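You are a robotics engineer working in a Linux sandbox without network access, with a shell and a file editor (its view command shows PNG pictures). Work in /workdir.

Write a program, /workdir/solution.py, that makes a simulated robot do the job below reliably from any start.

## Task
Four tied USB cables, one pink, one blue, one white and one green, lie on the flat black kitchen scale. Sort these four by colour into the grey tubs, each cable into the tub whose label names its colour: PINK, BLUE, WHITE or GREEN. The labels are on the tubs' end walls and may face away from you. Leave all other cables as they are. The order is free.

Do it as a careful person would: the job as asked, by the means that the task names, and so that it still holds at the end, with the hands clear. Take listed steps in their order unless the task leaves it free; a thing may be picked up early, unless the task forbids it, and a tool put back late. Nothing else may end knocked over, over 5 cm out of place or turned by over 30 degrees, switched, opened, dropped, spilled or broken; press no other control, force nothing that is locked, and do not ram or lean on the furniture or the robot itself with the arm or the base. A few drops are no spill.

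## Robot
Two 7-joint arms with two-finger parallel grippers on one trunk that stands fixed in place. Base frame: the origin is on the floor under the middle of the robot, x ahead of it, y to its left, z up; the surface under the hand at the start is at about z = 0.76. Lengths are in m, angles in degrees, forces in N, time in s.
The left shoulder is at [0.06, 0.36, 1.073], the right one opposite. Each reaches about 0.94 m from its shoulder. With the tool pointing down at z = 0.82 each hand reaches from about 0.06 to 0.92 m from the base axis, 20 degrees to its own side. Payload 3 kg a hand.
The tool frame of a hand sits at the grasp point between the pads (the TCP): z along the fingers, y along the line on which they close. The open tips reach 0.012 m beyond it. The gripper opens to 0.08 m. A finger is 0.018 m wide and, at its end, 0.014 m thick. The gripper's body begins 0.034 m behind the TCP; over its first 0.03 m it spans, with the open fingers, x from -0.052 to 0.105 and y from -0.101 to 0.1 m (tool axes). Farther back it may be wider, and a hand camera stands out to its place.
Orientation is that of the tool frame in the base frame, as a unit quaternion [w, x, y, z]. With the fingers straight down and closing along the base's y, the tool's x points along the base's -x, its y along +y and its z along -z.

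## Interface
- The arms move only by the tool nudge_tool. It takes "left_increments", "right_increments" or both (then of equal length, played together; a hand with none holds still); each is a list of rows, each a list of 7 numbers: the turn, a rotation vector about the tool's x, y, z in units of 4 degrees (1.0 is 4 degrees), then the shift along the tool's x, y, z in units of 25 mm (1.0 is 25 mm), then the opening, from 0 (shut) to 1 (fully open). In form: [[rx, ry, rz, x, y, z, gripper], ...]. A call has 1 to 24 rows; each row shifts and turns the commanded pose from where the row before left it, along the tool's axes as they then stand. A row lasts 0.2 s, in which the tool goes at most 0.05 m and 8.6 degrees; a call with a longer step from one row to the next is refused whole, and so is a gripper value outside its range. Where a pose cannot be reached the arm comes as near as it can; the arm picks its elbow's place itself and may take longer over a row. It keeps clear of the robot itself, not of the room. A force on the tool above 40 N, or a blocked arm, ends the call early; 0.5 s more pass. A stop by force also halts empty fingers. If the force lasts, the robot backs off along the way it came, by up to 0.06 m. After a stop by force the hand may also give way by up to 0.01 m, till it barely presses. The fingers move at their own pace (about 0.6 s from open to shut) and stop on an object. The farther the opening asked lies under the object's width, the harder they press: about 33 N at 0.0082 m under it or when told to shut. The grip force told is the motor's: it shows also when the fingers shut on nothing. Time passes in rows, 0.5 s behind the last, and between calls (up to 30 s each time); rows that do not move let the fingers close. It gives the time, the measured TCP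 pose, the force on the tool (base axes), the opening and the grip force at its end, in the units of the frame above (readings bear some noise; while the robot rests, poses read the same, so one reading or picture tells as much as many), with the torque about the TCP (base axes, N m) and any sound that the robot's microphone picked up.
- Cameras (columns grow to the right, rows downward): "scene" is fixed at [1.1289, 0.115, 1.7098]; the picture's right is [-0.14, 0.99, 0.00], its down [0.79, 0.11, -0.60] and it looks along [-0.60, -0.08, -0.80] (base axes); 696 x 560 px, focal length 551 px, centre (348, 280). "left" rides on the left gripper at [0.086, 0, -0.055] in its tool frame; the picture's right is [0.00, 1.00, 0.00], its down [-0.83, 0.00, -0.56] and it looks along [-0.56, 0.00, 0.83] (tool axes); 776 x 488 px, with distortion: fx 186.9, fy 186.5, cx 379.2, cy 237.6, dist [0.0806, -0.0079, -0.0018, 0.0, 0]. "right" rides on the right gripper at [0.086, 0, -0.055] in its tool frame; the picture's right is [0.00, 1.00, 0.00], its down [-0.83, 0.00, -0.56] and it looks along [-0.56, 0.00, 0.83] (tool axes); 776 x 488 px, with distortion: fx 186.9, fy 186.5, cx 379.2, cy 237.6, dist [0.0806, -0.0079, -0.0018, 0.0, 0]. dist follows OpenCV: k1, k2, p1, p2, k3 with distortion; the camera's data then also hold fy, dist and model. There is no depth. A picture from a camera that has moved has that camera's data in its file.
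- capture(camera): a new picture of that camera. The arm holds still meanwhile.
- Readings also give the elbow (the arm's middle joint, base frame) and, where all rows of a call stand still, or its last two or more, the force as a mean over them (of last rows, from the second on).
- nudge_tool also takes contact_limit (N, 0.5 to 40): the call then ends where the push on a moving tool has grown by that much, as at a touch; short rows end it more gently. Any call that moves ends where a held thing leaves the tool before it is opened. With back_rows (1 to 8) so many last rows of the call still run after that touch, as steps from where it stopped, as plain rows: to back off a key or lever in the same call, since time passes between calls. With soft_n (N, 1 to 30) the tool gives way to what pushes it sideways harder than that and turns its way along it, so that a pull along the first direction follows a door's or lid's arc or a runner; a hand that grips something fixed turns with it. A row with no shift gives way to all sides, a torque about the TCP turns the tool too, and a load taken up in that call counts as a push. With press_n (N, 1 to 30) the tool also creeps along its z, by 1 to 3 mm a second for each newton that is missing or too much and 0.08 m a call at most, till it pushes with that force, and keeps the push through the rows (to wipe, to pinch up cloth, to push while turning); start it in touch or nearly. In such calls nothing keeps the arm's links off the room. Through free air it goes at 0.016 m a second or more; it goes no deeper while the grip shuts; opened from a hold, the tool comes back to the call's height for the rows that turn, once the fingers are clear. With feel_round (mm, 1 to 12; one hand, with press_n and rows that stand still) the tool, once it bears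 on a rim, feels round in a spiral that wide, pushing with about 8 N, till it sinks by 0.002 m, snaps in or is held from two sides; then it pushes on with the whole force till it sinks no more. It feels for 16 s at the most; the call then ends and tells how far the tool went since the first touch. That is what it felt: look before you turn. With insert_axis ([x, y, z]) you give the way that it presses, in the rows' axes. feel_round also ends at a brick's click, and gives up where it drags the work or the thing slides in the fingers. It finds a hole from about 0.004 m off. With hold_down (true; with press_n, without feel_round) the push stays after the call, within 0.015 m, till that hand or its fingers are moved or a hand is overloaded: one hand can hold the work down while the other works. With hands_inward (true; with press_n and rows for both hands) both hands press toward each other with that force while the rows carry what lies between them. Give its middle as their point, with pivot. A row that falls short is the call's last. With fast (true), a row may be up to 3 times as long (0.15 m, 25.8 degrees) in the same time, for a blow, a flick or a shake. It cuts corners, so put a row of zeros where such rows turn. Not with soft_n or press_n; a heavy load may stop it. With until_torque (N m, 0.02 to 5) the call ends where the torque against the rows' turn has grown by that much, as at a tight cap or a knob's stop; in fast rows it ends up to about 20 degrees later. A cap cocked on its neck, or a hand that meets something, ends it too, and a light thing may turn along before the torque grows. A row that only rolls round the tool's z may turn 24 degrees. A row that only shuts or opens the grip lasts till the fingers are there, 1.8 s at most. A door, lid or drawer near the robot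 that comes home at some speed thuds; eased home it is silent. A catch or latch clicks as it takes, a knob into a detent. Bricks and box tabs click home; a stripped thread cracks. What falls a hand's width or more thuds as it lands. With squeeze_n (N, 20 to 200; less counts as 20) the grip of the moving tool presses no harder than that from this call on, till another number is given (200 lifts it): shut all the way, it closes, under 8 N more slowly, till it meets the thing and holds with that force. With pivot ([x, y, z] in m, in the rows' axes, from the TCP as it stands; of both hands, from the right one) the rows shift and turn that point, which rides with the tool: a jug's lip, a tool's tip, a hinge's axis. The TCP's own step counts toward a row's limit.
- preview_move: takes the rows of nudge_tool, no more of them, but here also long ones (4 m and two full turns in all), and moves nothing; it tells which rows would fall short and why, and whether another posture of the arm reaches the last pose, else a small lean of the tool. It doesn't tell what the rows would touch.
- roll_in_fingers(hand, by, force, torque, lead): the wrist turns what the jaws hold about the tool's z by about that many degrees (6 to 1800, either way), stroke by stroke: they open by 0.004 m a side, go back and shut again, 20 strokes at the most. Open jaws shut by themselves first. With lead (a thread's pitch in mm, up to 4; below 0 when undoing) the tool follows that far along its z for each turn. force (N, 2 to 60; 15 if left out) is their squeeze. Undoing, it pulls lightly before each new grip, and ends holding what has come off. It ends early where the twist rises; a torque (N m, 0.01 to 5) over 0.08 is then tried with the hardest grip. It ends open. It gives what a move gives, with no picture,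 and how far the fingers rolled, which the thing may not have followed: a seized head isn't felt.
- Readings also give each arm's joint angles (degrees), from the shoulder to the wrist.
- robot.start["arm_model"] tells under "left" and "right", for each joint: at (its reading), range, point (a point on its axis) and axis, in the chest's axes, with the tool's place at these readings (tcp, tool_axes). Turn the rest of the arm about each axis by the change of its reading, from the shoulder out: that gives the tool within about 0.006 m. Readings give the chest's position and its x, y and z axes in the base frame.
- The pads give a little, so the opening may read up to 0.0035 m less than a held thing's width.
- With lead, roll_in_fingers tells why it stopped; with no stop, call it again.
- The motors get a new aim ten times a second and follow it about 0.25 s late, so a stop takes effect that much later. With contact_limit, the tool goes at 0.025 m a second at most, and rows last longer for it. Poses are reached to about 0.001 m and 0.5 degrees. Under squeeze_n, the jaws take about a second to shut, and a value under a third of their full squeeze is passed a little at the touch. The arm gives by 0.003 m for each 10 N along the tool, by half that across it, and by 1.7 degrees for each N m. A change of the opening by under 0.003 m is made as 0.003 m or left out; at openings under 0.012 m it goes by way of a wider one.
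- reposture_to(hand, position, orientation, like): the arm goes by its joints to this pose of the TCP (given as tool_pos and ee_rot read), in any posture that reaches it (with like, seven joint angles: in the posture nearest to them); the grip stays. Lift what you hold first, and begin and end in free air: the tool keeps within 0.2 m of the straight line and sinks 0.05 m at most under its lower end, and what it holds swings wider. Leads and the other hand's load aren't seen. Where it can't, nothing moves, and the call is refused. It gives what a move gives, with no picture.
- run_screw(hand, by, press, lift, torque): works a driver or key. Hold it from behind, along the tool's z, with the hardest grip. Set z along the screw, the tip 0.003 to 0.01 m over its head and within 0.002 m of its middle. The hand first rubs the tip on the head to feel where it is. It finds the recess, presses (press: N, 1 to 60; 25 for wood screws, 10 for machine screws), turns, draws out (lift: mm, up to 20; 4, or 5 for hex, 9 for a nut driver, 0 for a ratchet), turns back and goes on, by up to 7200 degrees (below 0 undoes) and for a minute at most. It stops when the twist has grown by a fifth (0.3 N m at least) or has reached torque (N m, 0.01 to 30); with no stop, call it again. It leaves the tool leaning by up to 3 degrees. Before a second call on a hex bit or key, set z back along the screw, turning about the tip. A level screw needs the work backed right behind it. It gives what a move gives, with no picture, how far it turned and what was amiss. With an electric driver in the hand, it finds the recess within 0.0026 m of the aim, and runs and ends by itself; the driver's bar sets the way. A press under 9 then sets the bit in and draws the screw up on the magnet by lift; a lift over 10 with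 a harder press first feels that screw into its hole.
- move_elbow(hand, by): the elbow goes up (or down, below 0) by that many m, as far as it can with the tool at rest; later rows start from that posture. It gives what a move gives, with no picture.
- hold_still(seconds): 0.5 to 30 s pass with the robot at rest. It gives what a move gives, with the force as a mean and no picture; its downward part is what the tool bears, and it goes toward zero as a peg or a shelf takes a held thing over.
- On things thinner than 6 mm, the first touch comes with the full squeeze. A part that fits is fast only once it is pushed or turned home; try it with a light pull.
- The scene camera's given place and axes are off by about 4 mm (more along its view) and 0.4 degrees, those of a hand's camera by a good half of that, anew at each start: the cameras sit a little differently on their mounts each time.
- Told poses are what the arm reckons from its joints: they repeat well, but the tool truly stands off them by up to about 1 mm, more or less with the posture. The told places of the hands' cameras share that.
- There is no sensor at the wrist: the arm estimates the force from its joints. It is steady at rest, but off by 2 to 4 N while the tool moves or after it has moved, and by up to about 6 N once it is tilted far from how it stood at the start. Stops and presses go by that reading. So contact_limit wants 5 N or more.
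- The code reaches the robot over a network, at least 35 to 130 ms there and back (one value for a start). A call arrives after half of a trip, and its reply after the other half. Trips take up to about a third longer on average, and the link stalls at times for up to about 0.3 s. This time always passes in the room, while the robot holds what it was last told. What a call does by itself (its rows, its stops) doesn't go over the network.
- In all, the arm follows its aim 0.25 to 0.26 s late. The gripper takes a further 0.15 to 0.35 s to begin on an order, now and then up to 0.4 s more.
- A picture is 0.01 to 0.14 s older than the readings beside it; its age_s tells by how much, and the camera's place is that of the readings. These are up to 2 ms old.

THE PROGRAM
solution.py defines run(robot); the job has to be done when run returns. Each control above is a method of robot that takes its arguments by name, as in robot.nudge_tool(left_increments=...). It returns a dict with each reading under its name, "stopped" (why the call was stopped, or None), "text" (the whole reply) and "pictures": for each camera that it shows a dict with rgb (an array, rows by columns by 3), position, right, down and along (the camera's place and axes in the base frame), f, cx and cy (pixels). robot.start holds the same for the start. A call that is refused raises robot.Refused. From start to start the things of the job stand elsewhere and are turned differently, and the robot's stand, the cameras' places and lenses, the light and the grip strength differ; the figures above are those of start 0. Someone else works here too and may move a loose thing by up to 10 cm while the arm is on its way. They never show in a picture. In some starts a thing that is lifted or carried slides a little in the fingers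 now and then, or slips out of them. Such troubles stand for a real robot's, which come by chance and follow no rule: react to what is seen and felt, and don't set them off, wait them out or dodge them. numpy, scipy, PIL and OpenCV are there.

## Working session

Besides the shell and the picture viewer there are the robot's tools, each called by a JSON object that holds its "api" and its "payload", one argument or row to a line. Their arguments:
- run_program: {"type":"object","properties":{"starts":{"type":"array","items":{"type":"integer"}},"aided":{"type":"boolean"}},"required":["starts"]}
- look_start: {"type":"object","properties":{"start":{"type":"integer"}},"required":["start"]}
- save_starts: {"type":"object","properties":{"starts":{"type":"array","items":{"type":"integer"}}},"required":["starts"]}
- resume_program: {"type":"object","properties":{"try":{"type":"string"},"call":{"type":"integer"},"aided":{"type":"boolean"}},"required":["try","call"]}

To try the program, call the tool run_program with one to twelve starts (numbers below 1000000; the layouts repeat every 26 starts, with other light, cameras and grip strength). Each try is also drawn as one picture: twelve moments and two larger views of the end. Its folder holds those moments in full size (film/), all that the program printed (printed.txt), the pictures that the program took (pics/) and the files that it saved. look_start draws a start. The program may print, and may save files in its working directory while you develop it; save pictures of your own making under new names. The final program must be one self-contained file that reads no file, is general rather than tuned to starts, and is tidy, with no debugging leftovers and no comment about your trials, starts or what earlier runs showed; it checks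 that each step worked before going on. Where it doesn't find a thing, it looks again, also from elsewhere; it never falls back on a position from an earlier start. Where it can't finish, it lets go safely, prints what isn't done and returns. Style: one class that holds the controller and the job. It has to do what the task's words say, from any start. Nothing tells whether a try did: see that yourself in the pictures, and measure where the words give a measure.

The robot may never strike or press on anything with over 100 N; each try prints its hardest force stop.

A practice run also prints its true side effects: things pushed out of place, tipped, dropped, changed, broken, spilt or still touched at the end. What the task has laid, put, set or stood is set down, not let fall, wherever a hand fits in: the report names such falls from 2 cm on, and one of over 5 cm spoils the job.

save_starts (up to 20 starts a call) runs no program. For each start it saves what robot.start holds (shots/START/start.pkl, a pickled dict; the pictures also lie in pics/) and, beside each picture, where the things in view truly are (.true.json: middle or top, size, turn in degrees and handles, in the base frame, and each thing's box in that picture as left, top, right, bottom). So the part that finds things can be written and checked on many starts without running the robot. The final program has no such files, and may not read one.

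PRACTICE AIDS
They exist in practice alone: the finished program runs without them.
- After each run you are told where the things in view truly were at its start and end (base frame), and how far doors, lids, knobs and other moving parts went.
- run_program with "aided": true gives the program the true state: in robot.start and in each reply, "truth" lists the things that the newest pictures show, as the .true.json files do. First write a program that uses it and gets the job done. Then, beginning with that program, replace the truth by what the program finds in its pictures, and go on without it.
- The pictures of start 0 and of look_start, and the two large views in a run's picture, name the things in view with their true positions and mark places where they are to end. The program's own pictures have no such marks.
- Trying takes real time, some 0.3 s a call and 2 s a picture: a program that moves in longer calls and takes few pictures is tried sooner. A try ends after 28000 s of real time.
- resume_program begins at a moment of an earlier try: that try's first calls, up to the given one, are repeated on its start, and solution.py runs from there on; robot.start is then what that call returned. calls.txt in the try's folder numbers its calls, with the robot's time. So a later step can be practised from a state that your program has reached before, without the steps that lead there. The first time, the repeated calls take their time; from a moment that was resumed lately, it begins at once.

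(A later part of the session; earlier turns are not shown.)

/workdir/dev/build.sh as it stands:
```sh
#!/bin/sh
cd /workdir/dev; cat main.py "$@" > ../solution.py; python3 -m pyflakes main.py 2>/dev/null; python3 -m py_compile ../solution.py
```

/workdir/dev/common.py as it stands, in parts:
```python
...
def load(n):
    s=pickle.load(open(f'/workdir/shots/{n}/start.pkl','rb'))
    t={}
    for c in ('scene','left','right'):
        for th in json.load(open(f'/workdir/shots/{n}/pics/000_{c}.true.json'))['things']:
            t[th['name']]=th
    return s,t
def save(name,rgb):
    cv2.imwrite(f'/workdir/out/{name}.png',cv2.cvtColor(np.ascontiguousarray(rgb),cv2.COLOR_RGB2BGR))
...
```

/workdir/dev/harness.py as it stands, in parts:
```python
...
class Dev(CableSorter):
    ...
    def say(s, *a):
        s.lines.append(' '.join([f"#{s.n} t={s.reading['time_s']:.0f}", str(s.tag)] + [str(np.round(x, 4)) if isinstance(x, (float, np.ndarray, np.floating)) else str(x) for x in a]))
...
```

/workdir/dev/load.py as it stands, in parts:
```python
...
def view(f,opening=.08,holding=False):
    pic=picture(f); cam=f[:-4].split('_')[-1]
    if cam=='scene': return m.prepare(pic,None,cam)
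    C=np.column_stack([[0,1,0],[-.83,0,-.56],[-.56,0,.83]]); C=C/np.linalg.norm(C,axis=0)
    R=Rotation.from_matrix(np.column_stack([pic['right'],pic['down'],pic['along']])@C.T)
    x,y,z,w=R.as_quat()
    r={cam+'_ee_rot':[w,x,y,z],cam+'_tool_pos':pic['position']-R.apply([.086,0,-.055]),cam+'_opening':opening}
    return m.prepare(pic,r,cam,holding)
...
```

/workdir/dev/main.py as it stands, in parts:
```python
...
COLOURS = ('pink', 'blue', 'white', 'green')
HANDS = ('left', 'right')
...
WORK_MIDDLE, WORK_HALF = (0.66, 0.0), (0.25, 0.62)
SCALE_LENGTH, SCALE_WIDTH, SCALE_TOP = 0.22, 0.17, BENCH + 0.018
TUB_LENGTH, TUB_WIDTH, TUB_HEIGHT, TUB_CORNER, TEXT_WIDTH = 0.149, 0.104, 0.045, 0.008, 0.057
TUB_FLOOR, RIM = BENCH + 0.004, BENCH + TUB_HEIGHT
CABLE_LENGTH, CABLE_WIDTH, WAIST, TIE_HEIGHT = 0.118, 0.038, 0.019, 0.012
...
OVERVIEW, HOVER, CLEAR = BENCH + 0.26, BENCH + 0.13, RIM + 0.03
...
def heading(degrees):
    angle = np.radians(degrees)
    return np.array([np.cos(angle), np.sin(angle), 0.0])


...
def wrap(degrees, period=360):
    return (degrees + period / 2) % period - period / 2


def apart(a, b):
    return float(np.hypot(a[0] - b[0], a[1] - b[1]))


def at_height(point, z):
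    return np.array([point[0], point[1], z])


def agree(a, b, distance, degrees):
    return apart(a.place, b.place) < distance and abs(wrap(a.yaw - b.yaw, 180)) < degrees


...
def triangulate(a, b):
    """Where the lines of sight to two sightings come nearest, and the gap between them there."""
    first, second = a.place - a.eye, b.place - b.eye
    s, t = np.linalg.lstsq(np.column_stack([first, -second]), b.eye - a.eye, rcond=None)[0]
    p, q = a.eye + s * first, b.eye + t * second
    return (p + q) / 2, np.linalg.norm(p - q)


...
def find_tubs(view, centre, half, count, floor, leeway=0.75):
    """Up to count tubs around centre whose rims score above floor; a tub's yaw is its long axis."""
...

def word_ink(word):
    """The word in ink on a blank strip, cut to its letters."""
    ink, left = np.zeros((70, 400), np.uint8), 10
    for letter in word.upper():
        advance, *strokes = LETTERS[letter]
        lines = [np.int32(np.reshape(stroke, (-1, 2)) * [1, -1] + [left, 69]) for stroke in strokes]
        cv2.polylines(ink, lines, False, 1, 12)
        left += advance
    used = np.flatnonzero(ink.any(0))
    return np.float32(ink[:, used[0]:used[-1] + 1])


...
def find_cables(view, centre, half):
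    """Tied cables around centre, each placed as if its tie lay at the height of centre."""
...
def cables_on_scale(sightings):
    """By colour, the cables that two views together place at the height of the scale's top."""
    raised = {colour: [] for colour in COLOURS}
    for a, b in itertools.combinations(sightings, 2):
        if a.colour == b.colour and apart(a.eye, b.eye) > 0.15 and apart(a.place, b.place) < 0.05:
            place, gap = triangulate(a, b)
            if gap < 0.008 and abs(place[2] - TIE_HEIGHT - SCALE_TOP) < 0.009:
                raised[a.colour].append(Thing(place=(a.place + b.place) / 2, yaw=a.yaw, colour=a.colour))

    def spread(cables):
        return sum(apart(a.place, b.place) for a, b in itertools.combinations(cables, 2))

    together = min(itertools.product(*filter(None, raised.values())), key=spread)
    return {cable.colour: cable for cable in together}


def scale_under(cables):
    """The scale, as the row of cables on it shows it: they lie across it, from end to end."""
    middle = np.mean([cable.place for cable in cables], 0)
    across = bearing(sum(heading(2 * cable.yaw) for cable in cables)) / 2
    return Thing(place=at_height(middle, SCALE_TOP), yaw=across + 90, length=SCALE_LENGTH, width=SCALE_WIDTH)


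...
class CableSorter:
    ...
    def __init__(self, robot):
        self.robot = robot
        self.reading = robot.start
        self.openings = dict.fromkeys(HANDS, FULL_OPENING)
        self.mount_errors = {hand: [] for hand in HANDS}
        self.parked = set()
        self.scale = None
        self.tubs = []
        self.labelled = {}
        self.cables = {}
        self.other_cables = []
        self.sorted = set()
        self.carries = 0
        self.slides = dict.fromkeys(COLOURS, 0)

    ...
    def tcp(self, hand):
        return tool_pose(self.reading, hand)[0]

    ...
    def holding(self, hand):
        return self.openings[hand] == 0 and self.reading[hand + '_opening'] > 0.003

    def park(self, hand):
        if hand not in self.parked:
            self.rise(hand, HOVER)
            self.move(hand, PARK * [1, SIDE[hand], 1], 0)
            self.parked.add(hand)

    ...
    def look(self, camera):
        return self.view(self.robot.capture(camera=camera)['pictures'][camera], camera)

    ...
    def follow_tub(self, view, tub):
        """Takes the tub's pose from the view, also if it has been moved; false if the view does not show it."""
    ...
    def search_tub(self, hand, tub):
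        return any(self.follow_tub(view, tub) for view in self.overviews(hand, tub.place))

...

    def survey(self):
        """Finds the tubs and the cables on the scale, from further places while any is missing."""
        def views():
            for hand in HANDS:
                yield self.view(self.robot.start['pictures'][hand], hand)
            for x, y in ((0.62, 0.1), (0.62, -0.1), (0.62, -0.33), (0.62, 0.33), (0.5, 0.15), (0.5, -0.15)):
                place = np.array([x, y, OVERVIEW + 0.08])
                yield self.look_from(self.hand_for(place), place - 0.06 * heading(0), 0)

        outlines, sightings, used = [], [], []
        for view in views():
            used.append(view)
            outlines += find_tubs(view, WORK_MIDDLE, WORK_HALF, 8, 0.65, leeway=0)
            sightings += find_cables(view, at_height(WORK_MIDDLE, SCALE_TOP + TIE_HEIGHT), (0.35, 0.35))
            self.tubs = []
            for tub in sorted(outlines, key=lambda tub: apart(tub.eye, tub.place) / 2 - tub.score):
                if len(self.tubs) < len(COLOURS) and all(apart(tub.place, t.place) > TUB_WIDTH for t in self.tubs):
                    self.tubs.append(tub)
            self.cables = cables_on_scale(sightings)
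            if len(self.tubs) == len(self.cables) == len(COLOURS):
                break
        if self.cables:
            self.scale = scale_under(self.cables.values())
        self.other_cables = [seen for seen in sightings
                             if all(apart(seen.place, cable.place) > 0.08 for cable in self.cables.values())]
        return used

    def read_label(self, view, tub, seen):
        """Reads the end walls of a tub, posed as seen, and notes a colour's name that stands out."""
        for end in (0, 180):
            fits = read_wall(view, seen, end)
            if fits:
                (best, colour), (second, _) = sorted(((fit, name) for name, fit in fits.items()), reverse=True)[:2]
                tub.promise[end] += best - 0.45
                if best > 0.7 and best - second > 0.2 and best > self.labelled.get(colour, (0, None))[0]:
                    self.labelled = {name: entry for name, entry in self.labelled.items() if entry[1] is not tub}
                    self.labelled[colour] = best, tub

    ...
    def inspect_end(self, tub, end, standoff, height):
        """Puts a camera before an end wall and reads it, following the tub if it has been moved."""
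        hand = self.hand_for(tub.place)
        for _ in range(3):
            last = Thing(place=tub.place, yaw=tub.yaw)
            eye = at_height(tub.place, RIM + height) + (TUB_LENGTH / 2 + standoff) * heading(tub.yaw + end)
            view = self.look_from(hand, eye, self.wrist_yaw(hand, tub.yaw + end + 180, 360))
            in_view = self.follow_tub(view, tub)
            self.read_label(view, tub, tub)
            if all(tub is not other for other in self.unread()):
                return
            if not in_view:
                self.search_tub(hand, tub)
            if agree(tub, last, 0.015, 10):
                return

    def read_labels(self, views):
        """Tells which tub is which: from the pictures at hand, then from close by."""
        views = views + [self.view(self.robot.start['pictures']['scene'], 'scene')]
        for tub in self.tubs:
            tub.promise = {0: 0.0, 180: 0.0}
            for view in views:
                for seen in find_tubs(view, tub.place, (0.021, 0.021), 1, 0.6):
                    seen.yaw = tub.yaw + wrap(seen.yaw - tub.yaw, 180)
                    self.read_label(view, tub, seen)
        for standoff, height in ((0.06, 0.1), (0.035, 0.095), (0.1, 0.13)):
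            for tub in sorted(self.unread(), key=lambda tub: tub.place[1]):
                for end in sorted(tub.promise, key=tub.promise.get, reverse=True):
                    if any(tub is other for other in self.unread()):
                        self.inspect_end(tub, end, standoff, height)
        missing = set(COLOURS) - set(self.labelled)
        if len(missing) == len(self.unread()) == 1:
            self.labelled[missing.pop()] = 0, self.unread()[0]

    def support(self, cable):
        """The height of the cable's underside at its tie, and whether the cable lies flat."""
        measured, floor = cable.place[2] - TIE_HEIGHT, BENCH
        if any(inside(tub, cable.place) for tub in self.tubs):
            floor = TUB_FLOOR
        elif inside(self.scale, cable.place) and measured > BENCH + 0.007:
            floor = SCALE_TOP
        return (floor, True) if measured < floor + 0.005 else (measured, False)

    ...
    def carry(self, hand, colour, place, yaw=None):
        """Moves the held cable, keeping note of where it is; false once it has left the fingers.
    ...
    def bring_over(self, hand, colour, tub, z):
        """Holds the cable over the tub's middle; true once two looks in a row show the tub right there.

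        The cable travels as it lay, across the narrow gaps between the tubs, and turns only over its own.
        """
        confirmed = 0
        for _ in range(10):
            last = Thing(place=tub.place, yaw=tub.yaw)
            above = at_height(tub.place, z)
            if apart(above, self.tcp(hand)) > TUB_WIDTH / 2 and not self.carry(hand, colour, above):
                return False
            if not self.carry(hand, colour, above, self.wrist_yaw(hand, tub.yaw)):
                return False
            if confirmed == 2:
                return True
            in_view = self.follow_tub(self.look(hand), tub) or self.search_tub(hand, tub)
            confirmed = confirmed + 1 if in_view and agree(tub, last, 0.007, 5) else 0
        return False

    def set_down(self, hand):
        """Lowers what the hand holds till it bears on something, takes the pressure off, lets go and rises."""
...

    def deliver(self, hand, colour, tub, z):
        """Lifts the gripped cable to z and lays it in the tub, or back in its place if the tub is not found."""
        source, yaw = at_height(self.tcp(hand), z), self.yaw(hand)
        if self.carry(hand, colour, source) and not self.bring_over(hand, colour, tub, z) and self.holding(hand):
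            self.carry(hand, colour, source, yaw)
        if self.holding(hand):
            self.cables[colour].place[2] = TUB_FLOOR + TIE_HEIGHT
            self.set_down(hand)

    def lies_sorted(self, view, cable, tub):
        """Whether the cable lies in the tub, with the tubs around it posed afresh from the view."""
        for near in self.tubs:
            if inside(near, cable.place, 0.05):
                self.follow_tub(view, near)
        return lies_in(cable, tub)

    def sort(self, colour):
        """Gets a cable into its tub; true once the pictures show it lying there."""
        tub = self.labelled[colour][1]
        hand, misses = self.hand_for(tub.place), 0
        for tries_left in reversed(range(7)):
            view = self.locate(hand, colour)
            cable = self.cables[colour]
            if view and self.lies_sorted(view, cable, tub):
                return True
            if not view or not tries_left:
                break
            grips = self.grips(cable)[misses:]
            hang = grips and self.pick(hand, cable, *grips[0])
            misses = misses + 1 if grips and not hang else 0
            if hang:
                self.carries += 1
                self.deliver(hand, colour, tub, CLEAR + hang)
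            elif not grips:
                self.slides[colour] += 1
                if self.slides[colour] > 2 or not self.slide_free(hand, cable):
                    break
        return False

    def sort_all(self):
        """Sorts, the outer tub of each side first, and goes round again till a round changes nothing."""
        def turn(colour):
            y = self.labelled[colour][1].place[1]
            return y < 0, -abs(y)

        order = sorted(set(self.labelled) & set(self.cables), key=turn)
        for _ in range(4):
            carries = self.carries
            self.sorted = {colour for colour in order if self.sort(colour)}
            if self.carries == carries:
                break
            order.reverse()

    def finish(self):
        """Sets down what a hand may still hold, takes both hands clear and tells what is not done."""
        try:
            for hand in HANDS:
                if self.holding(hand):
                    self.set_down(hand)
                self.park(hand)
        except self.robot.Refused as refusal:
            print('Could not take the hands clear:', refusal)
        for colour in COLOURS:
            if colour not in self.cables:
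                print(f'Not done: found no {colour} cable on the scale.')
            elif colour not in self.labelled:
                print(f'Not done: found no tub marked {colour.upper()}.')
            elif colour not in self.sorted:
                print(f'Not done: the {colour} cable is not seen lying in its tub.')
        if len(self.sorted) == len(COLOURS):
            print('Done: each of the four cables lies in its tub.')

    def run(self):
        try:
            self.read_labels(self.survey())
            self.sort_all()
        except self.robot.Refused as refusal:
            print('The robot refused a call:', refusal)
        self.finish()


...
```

View /tmp/z.png

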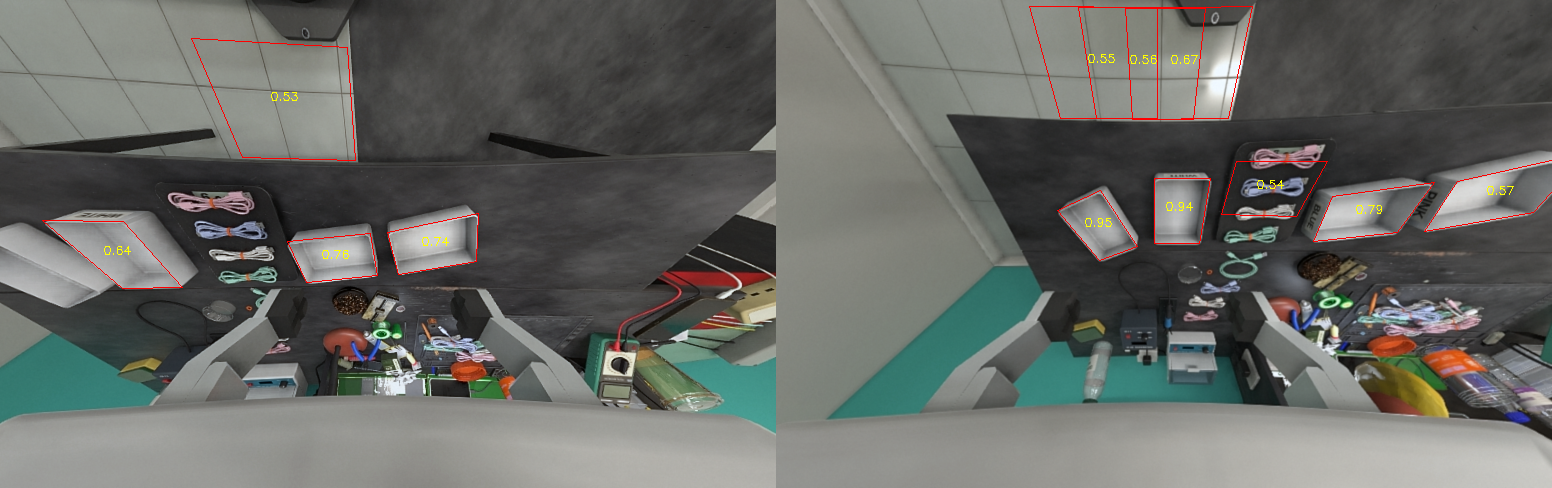

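```bash
cd /workdir; ls shots | tr '\n' ' '; echo; ls shots/3 shots/3/pics; head -c 500 shots/3/pics/*left.true.json; nproc; python3 - <<'E'
from PIL import Image
im=Image.new('RGB',(1552,488))
for k,n in enumerate(['167','169']):
    im.paste(Image.open(f'/workdir/runs/022_start3017/pics/{n}_right.png'),(776*k,0))
im.resize((1164,366)).save('/tmp/z.png')
E
```

```text
0 1 10 11 12 13 14 15 16 17 18 19 2 20 21 22 23 24 25 3 4 5 6 7 8 9 
shots/3:
pics
start.pkl

shots/3/pics:
000_left.json
000_left.png
000_left.true.json
000_right.json
000_right.png
000_right.true.json
000_scene.json
000_scene.png
000_scene.true.json
{"time_s": 0.0, "things": [{"name": "pink tied USB cable", "centre": [0.545, -0.049, 0.786], "size": [0.117, 0.038, 0.013], "yaw": -90.0, "tilt": 1, "foot_top_z": [0.778, 0.794], "box": [145, 88, 244, 125]}, {"name": "tub marked PINK", "centre": [0.642, 0.305, 0.782], "size": [0.105, 0.15, 0.045], "yaw": -72.0, "tilt": 0, "foot_top_z": [0.76, 0.805], "box": [392, 120, 469, 225]}, {"name": "blue tied USB cable", "centre": [0.6, -0.05, 0.785], "size": [0.118, 0.037, 0.013], "yaw": -90.0, "tilt": 02
```

View /tmp/z.png

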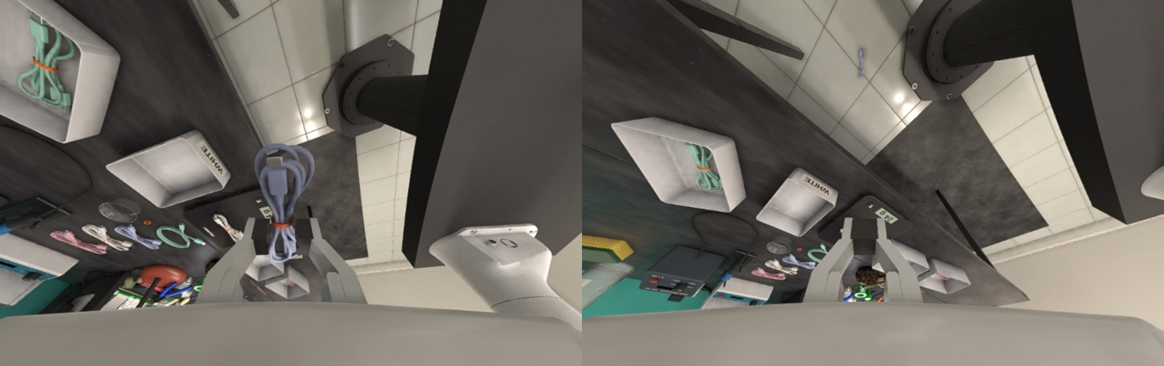

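{"api": "save_starts", "payload": {
  "starts": [4000,4001,4002,4003,4004,4005,4006,4007,4008,4009,4010,4011,4012,4013,4014,4015,4016,4017,4018,4019]
}}

```text
shots/4000: start.pkl, pics/000_scene.true.json, pics/000_right.true.json, pics/000_left.true.json
shots/4001: start.pkl, pics/000_scene.true.json, pics/000_right.true.json, pics/000_left.true.json
shots/4002: start.pkl, pics/000_scene.true.json, pics/000_right.true.json, pics/000_left.true.json
shots/4003: start.pkl, pics/000_scene.true.json, pics/000_right.true.json, pics/000_left.true.json
shots/4004: start.pkl, pics/000_scene.true.json, pics/000_right.true.json, pics/000_left.true.json
shots/4005: start.pkl, pics/000_scene.true.json, pics/000_right.true.json, pics/000_left.true.json
shots/4006: start.pkl, pics/000_scene.true.json, pics/000_right.true.json, pics/000_left.true.json
shots/4007: start.pkl, pics/000_scene.true.json, pics/000_right.true.json, pics/000_left.true.json
shots/4008: start.pkl, pics/000_scene.true.json, pics/000_right.true.json, pics/000_left.true.json
shots/4009: start.pkl, pics/000_scene.true.json, pics/000_right.true.json, pics/000_left.true.json
shots/4010: start.pkl, pics/000_scene.true.json, pics/000_right.true.json, pics/000_left.true.json
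shots/4011: start.pkl, pics/000_scene.true.json, pics/000_right.true.json, pics/000_left.true.json
shots/4012: start.pkl, pics/000_scene.true.json, pics/000_right.true.json, pics/000_left.true.json
shots/4013: start.pkl, pics/000_scene.true.json, pics/000_right.true.json, pics/000_left.true.json
shots/4014: start.pkl, pics/000_scene.true.json, pics/000_right.true.json, pics/000_left.true.json
shots/4015: start.pkl, pics/000_scene.true.json, pics/000_right.true.json, pics/000_left.true.json
shots/4016: start.pkl, pics/000_scene.true.json, pics/000_right.true.json, pics/000_left.true.json
shots/4017: start.pkl, pics/000_scene.true.json, pics/000_right.true.json, pics/000_left.true.json
shots/4018: start.pkl, pics/000_scene.true.json, pics/000_right.true.json, pics/000_left.true.json
shots/4019: start.pkl, pics/000_scene.true.json, pics/000_right.true.json, pics/000_left.true.json
```

{"api": "save_starts", "payload": {
  "starts": [4020,4021,4022,4023,4024,4025,4026,4027,4028,4029,4030,4031,4032,4033,4034,4035,4036,4037,4038,4039]
}}

```text
shots/4020: start.pkl, pics/000_scene.true.json, pics/000_right.true.json, pics/000_left.true.json
shots/4021: start.pkl, pics/000_scene.true.json, pics/000_right.true.json, pics/000_left.true.json
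shots/4022: start.pkl, pics/000_scene.true.json, pics/000_right.true.json, pics/000_left.true.json
shots/4023: start.pkl, pics/000_scene.true.json, pics/000_right.true.json, pics/000_left.true.json
shots/4024: start.pkl, pics/000_scene.true.json, pics/000_right.true.json, pics/000_left.true.json
shots/4025: start.pkl, pics/000_scene.true.json, pics/000_right.true.json, pics/000_left.true.json
shots/4026: start.pkl, pics/000_scene.true.json, pics/000_right.true.json, pics/000_left.true.json
shots/4027: start.pkl, pics/000_scene.true.json, pics/000_right.true.json, pics/000_left.true.json
shots/4028: start.pkl, pics/000_scene.true.json, pics/000_right.true.json, pics/000_left.true.json
shots/4029: start.pkl, pics/000_scene.true.json, pics/000_right.true.json, pics/000_left.true.json
shots/4030: start.pkl, pics/000_scene.true.json, pics/000_right.true.json, pics/000_left.true.json
shots/4031: start.pkl, pics/000_scene.true.json, pics/000_right.true.json, pics/000_left.true.json
shots/4032: start.pkl, pics/000_scene.true.json, pics/000_right.true.json, pics/000_left.true.json
shots/4033: start.pkl, pics/000_scene.true.json, pics/000_right.true.json, pics/000_left.true.json
shots/4034: start.pkl, pics/000_scene.true.json, pics/000_right.true.json, pics/000_left.true.json
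shots/4035: start.pkl, pics/000_scene.true.json, pics/000_right.true.json, pics/000_left.true.json
shots/4036: start.pkl, pics/000_scene.true.json, pics/000_right.true.json, pics/000_left.true.json
shots/4037: start.pkl, pics/000_scene.true.json, pics/000_right.true.json, pics/000_left.true.json
shots/4038: start.pkl, pics/000_scene.true.json, pics/000_right.true.json, pics/000_left.true.json
shots/4039: start.pkl, pics/000_scene.true.json, pics/000_right.true.json, pics/000_left.true.json
```

{"api": "save_starts", "payload": {
  "starts": [4040,4041,4042,4043,4044,4045,4046,4047,4048,4049,4050,4051,4052,4053,4054,4055,4056,4057,4058,4059]
}}

```text
shots/4040: start.pkl, pics/000_scene.true.json, pics/000_right.true.json, pics/000_left.true.json
shots/4041: start.pkl, pics/000_scene.true.json, pics/000_right.true.json, pics/000_left.true.json
shots/4042: start.pkl, pics/000_scene.true.json, pics/000_right.true.json, pics/000_left.true.json
shots/4043: start.pkl, pics/000_scene.true.json, pics/000_right.true.json, pics/000_left.true.json
shots/4044: start.pkl, pics/000_scene.true.json, pics/000_right.true.json, pics/000_left.true.json
shots/4045: start.pkl, pics/000_scene.true.json, pics/000_right.true.json, pics/000_left.true.json
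shots/4046: start.pkl, pics/000_scene.true.json, pics/000_right.true.json, pics/000_left.true.json
shots/4047: start.pkl, pics/000_scene.true.json, pics/000_right.true.json, pics/000_left.true.json
shots/4048: start.pkl, pics/000_scene.true.json, pics/000_right.true.json, pics/000_left.true.json
shots/4049: start.pkl, pics/000_scene.true.json, pics/000_right.true.json, pics/000_left.true.json
shots/4050: start.pkl, pics/000_scene.true.json, pics/000_right.true.json, pics/000_left.true.json
shots/4051: start.pkl, pics/000_scene.true.json, pics/000_right.true.json, pics/000_left.true.json
shots/4052: start.pkl, pics/000_scene.true.json, pics/000_right.true.json, pics/000_left.true.json
shots/4053: start.pkl, pics/000_scene.true.json, pics/000_right.true.json, pics/000_left.true.json
shots/4054: start.pkl, pics/000_scene.true.json, pics/000_right.true.json, pics/000_left.true.json
shots/4055: start.pkl, pics/000_scene.true.json, pics/000_right.true.json, pics/000_left.true.json
shots/4056: start.pkl, pics/000_scene.true.json, pics/000_right.true.json, pics/000_left.true.json
shots/4057: start.pkl, pics/000_scene.true.json, pics/000_right.true.json, pics/000_left.true.json
shots/4058: start.pkl, pics/000_scene.true.json, pics/000_right.true.json, pics/000_left.true.json
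shots/4059: start.pkl, pics/000_scene.true.json, pics/000_right.true.json, pics/000_left.true.json
```

```bash
cd /workdir/dev; cat > t40.py <<'E'
from load import *
import os,re,multiprocessing as mp
cv2.setNumThreads(1)
def truth(layout):
    T={}
    for f in glob.glob(f'/workdir/shots/{layout}/pics/*.true.json'):
        for t in json.load(open(f))['things']: T[t['name']]=t
    return T
def starts():
    S={}
    for d in sorted(glob.glob('/workdir/runs/*_start*'))+glob.glob('/workdir/shots/*'):
        n=int(re.search(r'(\d+)$',d).group(1))
        if all(os.path.exists(d+f'/pics/000_{c}.png') for c in ('left','right','scene')) and (n>25 or 'shots' in d): S[n]=d
    return S
def work(a):
    n,d=a; T=[t for k,t in truth(n%26).items() if k.startswith('tub')]
    V={c:view(d+f'/pics/000_{c}.png') for c in ('left','right','scene')}; out=[]
    for c in ('left','right'):
        for t in m.find_tubs(V[c],m.WORK_MIDDLE,m.WORK_HALF,8,.5,leeway=0):
            x=min(T,key=lambda x:m.apart(x['centre'],t.place))
            real=x['name'] if m.apart(x['centre'],t.place)<.015 and abs(m.wrap(x['yaw']+90-t.yaw,180))<8 else None
            o={}
            for k in V:
                if k!=c:
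                    s=m.find_tubs(V[k],t.place,(.021,.021),1,-1)
                    if s: o[k]=(float(s[0].score),m.apart(s[0].place,t.place),abs(m.wrap(s[0].yaw-t.yaw,180)))
            out.append(dict(n=n,cam=c,real=real,place=t.place,score=float(t.score),dist=m.apart(t.eye,t.place),o=o))
    return out
if __name__=='__main__':
    S=starts(); print(len(S))
    with mp.Pool(2) as p: R=sum(p.map(work,list(S.items())),[])
    pickle.dump(R,open('cand.pkl','wb'))
E
time python3 t40.py; python3 - <<'E'
import pickle,numpy as np
R=pickle.load(open('/workdir/dev/cand.pkl','rb'))
def second(r,d=.02,a=6): return max([s for s,e,y in r['o'].values() if e<d and y<=a],default=0)
real=[r for r in R if r['real']]; fake=[r for r in R if not r['real']]
print(len(real),len(fake))
print('fake first',np.round(sorted([r['score'] for r in fake])[-12:],2))
for r in sorted(fake,key=second)[-10:]: print(r['n'],r['cam'],r['place'][:2].round(2),round(r['score'],2),{k:np.round(v,3).tolist() for k,v in r['o'].items()})
best={}
for r in real: 
    k=(r['n'],r['real']); best[k]=max(best.get(k,(0,0)),(r['score'],second(r)))
b=np.array(list(best.values())); print(len(b),'of',4*len({r['n'] for r in R}))
print('real first',np.percentile(b[:,0],[0,1,5,25,50]).round(2),'second',np.percentile(b[:,1],[0,1,2,5,25,50]).round(2))
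e=np.array([v[1:] for r in real for v in r['o'].values() if v[0]>.6]); print(np.percentile(e,[50,95,99,100],axis=0).round(3).T)
E
```

```text
127
839 199
fake first [0.6  0.6  0.6  0.61 0.61 0.61 0.61 0.62 0.62 0.64 0.65 0.67]
4005 left [0.63 0.33] 0.52 {'right': [0.684, 0.033, 3.0], 'scene': [0.507, 0.002, 2.0]}
19 right [ 0.43 -0.13] 0.51 {'left': [0.557, 0.018, 1.0], 'scene': [0.384, 0.02, 88.0]}
4034 left [0.65 0.22] 0.51 {'right': [0.399, 0.013, 0.0], 'scene': [0.58, 0.006, 0.0]}
4051 right [ 0.58 -0.25] 0.54 {'left': [0.486, 0.004, 5.0], 'scene': [0.583, 0.014, 1.0]}
4025 left [0.58 0.4 ] 0.56 {'right': [0.588, 0.002, 1.0], 'scene': [0.477, 0.021, 4.0]}
2013 right [ 0.64 -0.3 ] 0.51 {'left': [0.607, 0.016, 5.0], 'scene': [0.346, 0.01, 86.0]}
3031 left [0.57 0.17] 0.51 {'right': [0.816, 0.022, 2.0], 'scene': [0.642, 0.011, 1.0]}
1003 left [0.57 0.17] 0.55 {'right': [0.528, 0.021, 0.0], 'scene': [0.749, 0.014, 3.0]}
4 left [ 0.65 -0.15] 0.62 {'right': [0.884, 0.016, 1.0], 'scene': [0.31, 0.032, 77.0]}
3038 right [0.64 0.33] 0.59 {'left': [0.937, 0.015, 2.0], 'scene': [0.886, 0.015, 1.0]}
508 of 508
real first [0.55 0.65 0.75 0.84 0.9 ] second [0.   0.57 0.6  0.65 0.74 0.79]
[[0.006 0.016 0.022 0.025]
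 [0.    1.    2.    3.   ]]
real	3m46.798s
user	7m9.005s
sys	0m13.702s
```

```bash
cd /workdir/dev; cp main.py main_v3.py; python3 - <<'E'
s=open('main.py').read()
def sub(a,b,new):
    global s
    i=s.index(a); j=s.index(b,i); s=s[:i]+new+s[j:]
def rep(a,b):
    global s
    assert s.count(a)==1,a; s=s.replace(a,b)

rep('def word_ink(word):','''def seen_elsewhere(tub, views):
    """Whether a view from another place shows the same rim, as it would not for a pattern at another height."""
    return any(agree(tub, seen, 0.02, 6) for view in views if apart(view['position'], tub.eye) > 0.15
               for seen in find_tubs(view, tub.place, (0.021, 0.021), 1, 0.6))


def word_ink(word):''')

sub('    def survey(self):','    def read_label(','''    def survey(self, scene, views):
        """Finds the tubs and the cables on the scale: in these views, then from further places while any is missing."""
        def further():
            for x, y in ((0.62, 0.1), (0.62, -0.1), (0.62, -0.33), (0.62, 0.33), (0.5, 0.15), (0.5, -0.15)):
                place = np.array([x, y, OVERVIEW + 0.08])
                yield self.look_from(self.hand_for(place), place - 0.06 * heading(0), 0)

        outlines, sightings, used = [], [], [scene]
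        for view in itertools.chain(views, further()):
            used.append(view)
            outlines += find_tubs(view, WORK_MIDDLE, WORK_HALF, 8, 0.65, leeway=0)
            sightings += find_cables(view, at_height(WORK_MIDDLE, SCALE_TOP + TIE_HEIGHT), (0.35, 0.35))
            self.tubs = []
            for tub in sorted(outlines, key=lambda tub: apart(tub.eye, tub.place) / 2 - tub.score):
                if (len(self.tubs) < len(COLOURS) and all(apart(tub.place, t.place) > TUB_WIDTH for t in self.tubs)
                        and seen_elsewhere(tub, used)):
                    self.tubs.append(tub)
            self.cables = cables_on_scale(sightings)
            if len(self.tubs) == len(self.cables) == len(COLOURS):
                break
        if self.cables:
            self.scale = scale_under(self.cables.values())
        self.other_cables = [seen for seen in sightings
                             if all(apart(seen.place, cable.place) > 0.08 for cable in self.cables.values())]
        return used

''')

rep('''        """Puts a camera before an end wall and reads it, following the tub if it has been moved."""''',
    '''        """Puts a camera before an end wall and reads it; follows the tub if it has moved, drops it if it is gone."""''')
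rep('''            if not in_view:
                self.search_tub(hand, tub)
''','''            if not in_view and not self.search_tub(hand, tub):
                self.tubs = [other for other in self.tubs if other is not tub]
''')
rep('''        views = views + [self.view(self.robot.start['pictures']['scene'], 'scene')]
''','''        self.labelled = {}
''')
rep('''    def support(self, cable):''','''    def find_things(self):
        """Surveys the bench and reads the labels; if anything is missing then, once more from new pictures alone."""
        scene, *views = (self.view(self.robot.start['pictures'][camera], camera) for camera in ('scene',) + HANDS)
        self.read_labels(self.survey(scene, views))
        if not len(self.labelled) == len(self.cables) == len(COLOURS):
            for hand in HANDS:
                self.park(hand)
            self.read_labels(self.survey(self.look('scene'), []))

    def support(self, cable):''')
rep('''            self.read_labels(self.survey())
''','''            self.find_things()
''')
rep('''            in_view = self.follow_tub(self.look(hand), tub) or self.search_tub(hand, tub)
            confirmed = confirmed + 1 if in_view and agree(tub, last, 0.007, 5) else 0
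''','''            if not self.follow_tub(self.look(hand), tub) and not self.search_tub(hand, tub):
                return False
            confirmed = confirmed + 1 if agree(tub, last, 0.007, 5) else 0
''')
sub('    def deliver(','    def lies_sorted(','''    def deliver(self, hand, colour, tub, z):
        """Lifts the gripped cable to z and lays it in the tub; false if the tub was not found and it is laid back."""
        source, yaw = at_height(self.tcp(hand), z), self.yaw(hand)
        no_tub = self.carry(hand, colour, source) and not self.bring_over(hand, colour, tub, z) and self.holding(hand)
        if no_tub:
            self.carry(hand, colour, source, yaw)
        if self.holding(hand):
            self.cables[colour].place[2] = TUB_FLOOR + TIE_HEIGHT
            self.set_down(hand)
        return not no_tub

''')
rep('''                self.deliver(hand, colour, tub, CLEAR + hang)
''','''                if not self.deliver(hand, colour, tub, CLEAR + hang) and not self.search_tub(hand, tub):
                    del self.labelled[colour]
                    break
''')
sub('        order = sorted(set(self.labelled)','    def finish(','''        for backwards in (False, True, False, True):
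            order = sorted(set(self.labelled) & set(self.cables), key=turn, reverse=backwards)
            carries = self.carries
            self.sorted = {colour for colour in order if self.sort(colour)}
            if self.carries == carries:
                break

''')
open('main.py','w').write(s)
E
awk 'length>120' main.py; cat > t41.py <<'E'
from t40 import *
class Stop(Exception): pass
class Off(m.CableSorter):
    def look_from(s,*a): raise Stop
    def hand_for(s,p): return 'left'
    def inspect_end(s,*a): pass
def work(a):
    n,d=a; T=truth(n%26)
    V=[view(d+f'/pics/000_{c}.png') for c in ('scene','left','right')]
    s=Off(m.Thing(start=None)); notes=[]
    try: s.survey(V[0],V[1:])
    except Stop: notes.append(f'more views tubs {len(s.tubs)} cables {len(s.cables)}')
    for t in s.tubs:
        e=min(m.apart(x['centre'],t.place) for k,x in T.items() if k.startswith('tub'))
        if e>.012: notes.append(f'TUB OFF {e:.3f}')
    for c,k in s.cables.items():
        e=m.apart(T[c+' tied USB cable']['centre'],k.place)
        if e>.015: notes.append(f'CABLE OFF {c} {e:.3f}')
    s.read_labels(V)
    for c,(f,t) in s.labelled.items():
        if m.apart(T['tub marked '+c.upper()]['centre'],t.place)>.03: notes.append(f'WRONG LABEL {c} {f:.2f}')
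    S=sum((m.find_cables(v,m.at_height(m.WORK_MIDDLE,.79),(.35,.35)) for v in V[1:]),[]); H=[]
    for a,b in m.itertools.combinations(S,2):
        if a.colour==b.colour and m.apart(a.eye,b.eye)>.15 and m.apart(a.place,b.place)<.05:
            p,g=m.triangulate(a,b)
            if g<.008: H.append((m.apart(T[a.colour+' tied USB cable']['centre'],p)<.03,p[2]-.79))
    return n,notes,H
if __name__=='__main__':
    with mp.Pool(2) as p: R=p.map(work,list(starts().items()))
    print(len(R)); [print(n,x) for n,x,_ in R if x]
    H=np.array(sum((h for _,_,h in R),[]))
    for k in (1,0): h=H[H[:,0]==k,1]; print(k,len(h),np.percentile(h,[0,1,50,99,100]).round(4))
E
time python3 t41.py
```

```text
127
2002 ['more views tubs 4 cables 2']
2004 ['TUB OFF 0.013']
2016 ['more views tubs 4 cables 3']
2021 ['more views tubs 4 cables 0']
3018 ['more views tubs 3 cables 4']
3030 ['more views tubs 2 cables 3']
3031 ['more views tubs 3 cables 4']
3032 ['more views tubs 2 cables 4']
3040 ['more views tubs 3 cables 4']
4045 ['more views tubs 3 cables 4']
4004 ['more views tubs 3 cables 4']
4013 ['more views tubs 3 cables 4']
4059 ['more views tubs 3 cables 4']
4047 ['more views tubs 4 cables 3']
4051 ['more views tubs 3 cables 4']
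4038 ['more views tubs 4 cables 3']
21 ['more views tubs 4 cables 3']
4002 ['more views tubs 3 cables 4']
4057 ['more views tubs 4 cables 3']
4018 ['more views tubs 4 cables 2']
4031 ['more views tubs 4 cables 3']
4039 ['more views tubs 4 cables 2']
4030 ['more views tubs 3 cables 4']
22 ['more views tubs 4 cables 3']
18 ['more views tubs 3 cables 4']
4017 ['more views tubs 2 cables 4']
4042 ['more views tubs 4 cables 2']
1 498 [-0.0084 -0.0073 -0.0003  0.0103  0.0331]Traceback (most recent call last):
  File "/workdir/dev/t41.py", line 32, in <module>
    for k in (1,0): h=H[H[:,0]==k,1]; print(k,len(h),np.percentile(h,[0,1,50,99,100]).round(4))
                                                     ~~~~~~~~~~~~~^^^^^^^^^^^^^^^^^^^
    return _quantile_unchecked(
        a, q, axis, out, overwrite_input, method, keepdims, weights)
    return _ureduce(a,
                    func=_quantile_ureduce_func,
    ...<5 lines>...
                    overwrite_input=overwrite_input,
                    method=method)
    r = func(a, **kwargs)
    result = _quantile(arr,
                       quantiles=q,
    ...<2 lines>...
                       out=out,
                       weights=wgt)
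    slices_having_nans = np.isnan(arr[-1, ...])
                                  ~~~^^^^^^^^^
IndexError: index -1 is out of bounds for axis 0 with size 0

real	6m25.917s
user	12m12.017s
sys	0m23.816s
```

```bash
cd /workdir/dev; python3 - <<'E'
s=open('main.py').read()
a='''    return {cable.colour: cable for cable in together}
'''
assert a in s
s=s.replace(a,'''    return {cable.colour: cable for cable in together
            if apart(cable.place, np.median([other.place for other in together], 0)) < 0.75 * SCALE_LENGTH}
''')
open('main.py','w').write(s)
E
cat > inject.py <<'E'

_Dev, _seen = Dev, seen_elsewhere
class Dev(_Dev):
    surveys = 0; hid = 0
    def survey(s, scene, views):
        global seen_elsewhere
        s.surveys += 1; s.say('!! survey', s.surveys)
        seen_elsewhere = (lambda *a: True) if s.surveys == 1 else _seen
        return super().survey(scene, views)
    def follow_tub(s, view, tub):
        name = next((c for c, (f, t) in s.labelled.items() if t is tub), None)
        if s.tag[0] == 'overtub' and (name == 'green' or name == 'white' and view['holding'] and s.hid < 4):
            s.hid += name == 'white'; s.say('.. hidden', name); return False
        return super().follow_tub(view, tub)
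QUIET = ('!! tub',)
E
./build.sh harness.py inject.py
```

```text
(no output)
```

{"api": "run_program", "payload": {
  "starts": [3017],
  "aided": true
}}

```text
start 3017: the program ran to its end; ended at 263 s after 172 calls; force stops 0; side effects: none; picture: runs/026_start3017/film.png
truly, at the start (base frame, m): pink tied USB cable middle [0.545, 0.001, 0.786], turned -90.0 degrees; tub marked PINK middle [0.625, 0.365, 0.782], turned 14.0 degrees; blue tied USB cable middle [0.6, 0.0, 0.785], turned -90.0 degrees; tub marked BLUE middle [0.657, 0.181, 0.782], turned 8.0 degrees; white tied USB cable middle [0.656, 0.001, 0.785], turned -90.0 degrees; tub marked WHITE middle [0.65, -0.18, 0.782], turned -90.0 degrees; green tied USB cable middle [0.715, -0.011, 0.785], turned -82.0 degrees; tub marked GREEN middle [0.689, -0.352, 0.782], turned 115.0 degrees; kitchen scale tare button middle [0.544, -0.055, 0.779], slid to -0.0 (shut 0.0, open 0.002); kitchen scale middle [0.63, 0.0, 0.769], turned -90.0 degrees; copper wool tip cleaner middle [0.82, 0.193, 0.776], turned -90.0 degrees; holder jaw middle [0.854, 0.267, 0.776], slid to -0.0 (shut 0.0, open 0.03); circuit board holder middle [0.855, 0.267, 0.769], turned -112.0 degrees
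truly, at the end (base frame, m): pink tied USB cable middle [0.622, 0.367, 0.771], turned -77.0 degrees; tub marked PINK middle [0.625, 0.365, 0.782], turned 14.0 degrees; blue tied USB cable middle [0.654, 0.182, 0.771], turned -82.0 degrees; tub marked BLUE middle [0.657, 0.181, 0.782], turned 8.0 degrees; white tied USB cable middle [0.651, -0.178, 0.771], turned 178.0 degrees; tub marked WHITE middle [0.65, -0.18, 0.782], turned -90.0 degrees; green tied USB cable middle [0.717, -0.012, 0.785], turned -80.0 degrees; tub marked GREEN middle [0.689, -0.352, 0.782], turned 115.0 degrees
truly, parts that move: kitchen scale tare button slides from 0 (shut) to 2 (open) mm: -0 at the start, -0 to -0 on the way, -0 at the end; holder jaw slides from 0 (shut) to 30 (open) mm: -0 at the start, -0 to -0 on the way, -0 at the end; soldering station switch turns from -12 (shut) to 12 (open) degrees: -12 at the start, -12 to -12 on the way, -12 at the end; soldering heat dial turns from 0 (shut) to 270 (open) degrees: 0 at the start, 0 to 0 on the way, 0 at the end
Not done: found no tub marked GREEN.
#0 t=0 ('survey', '') !! survey 1
#15 t=35 ('label', '') !! survey 2
#92 t=147 ('overtub', 'green') !! over False 4 0.0187 (array([-0.0004,  0.0017,  0.0143]), 0)
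#122 t=200 ('overtub', 'white') !! over False 4 0.0189 (array([-0.0023,  0.0019,  0.0075]), 0)
#138 t=222 ('locate', 'white') !! locate True 4 [ 0.658  -0.0041  0.7895] -92 ([0.656, -0.002, 0.785], -93.0, 0)
calls 172 pics 52 t 263.0
```

```bash
cd /workdir/dev; ./build.sh; cmp main.py ../solution.py && echo clean; cp main.py main_v4.py
```

```text
clean
```

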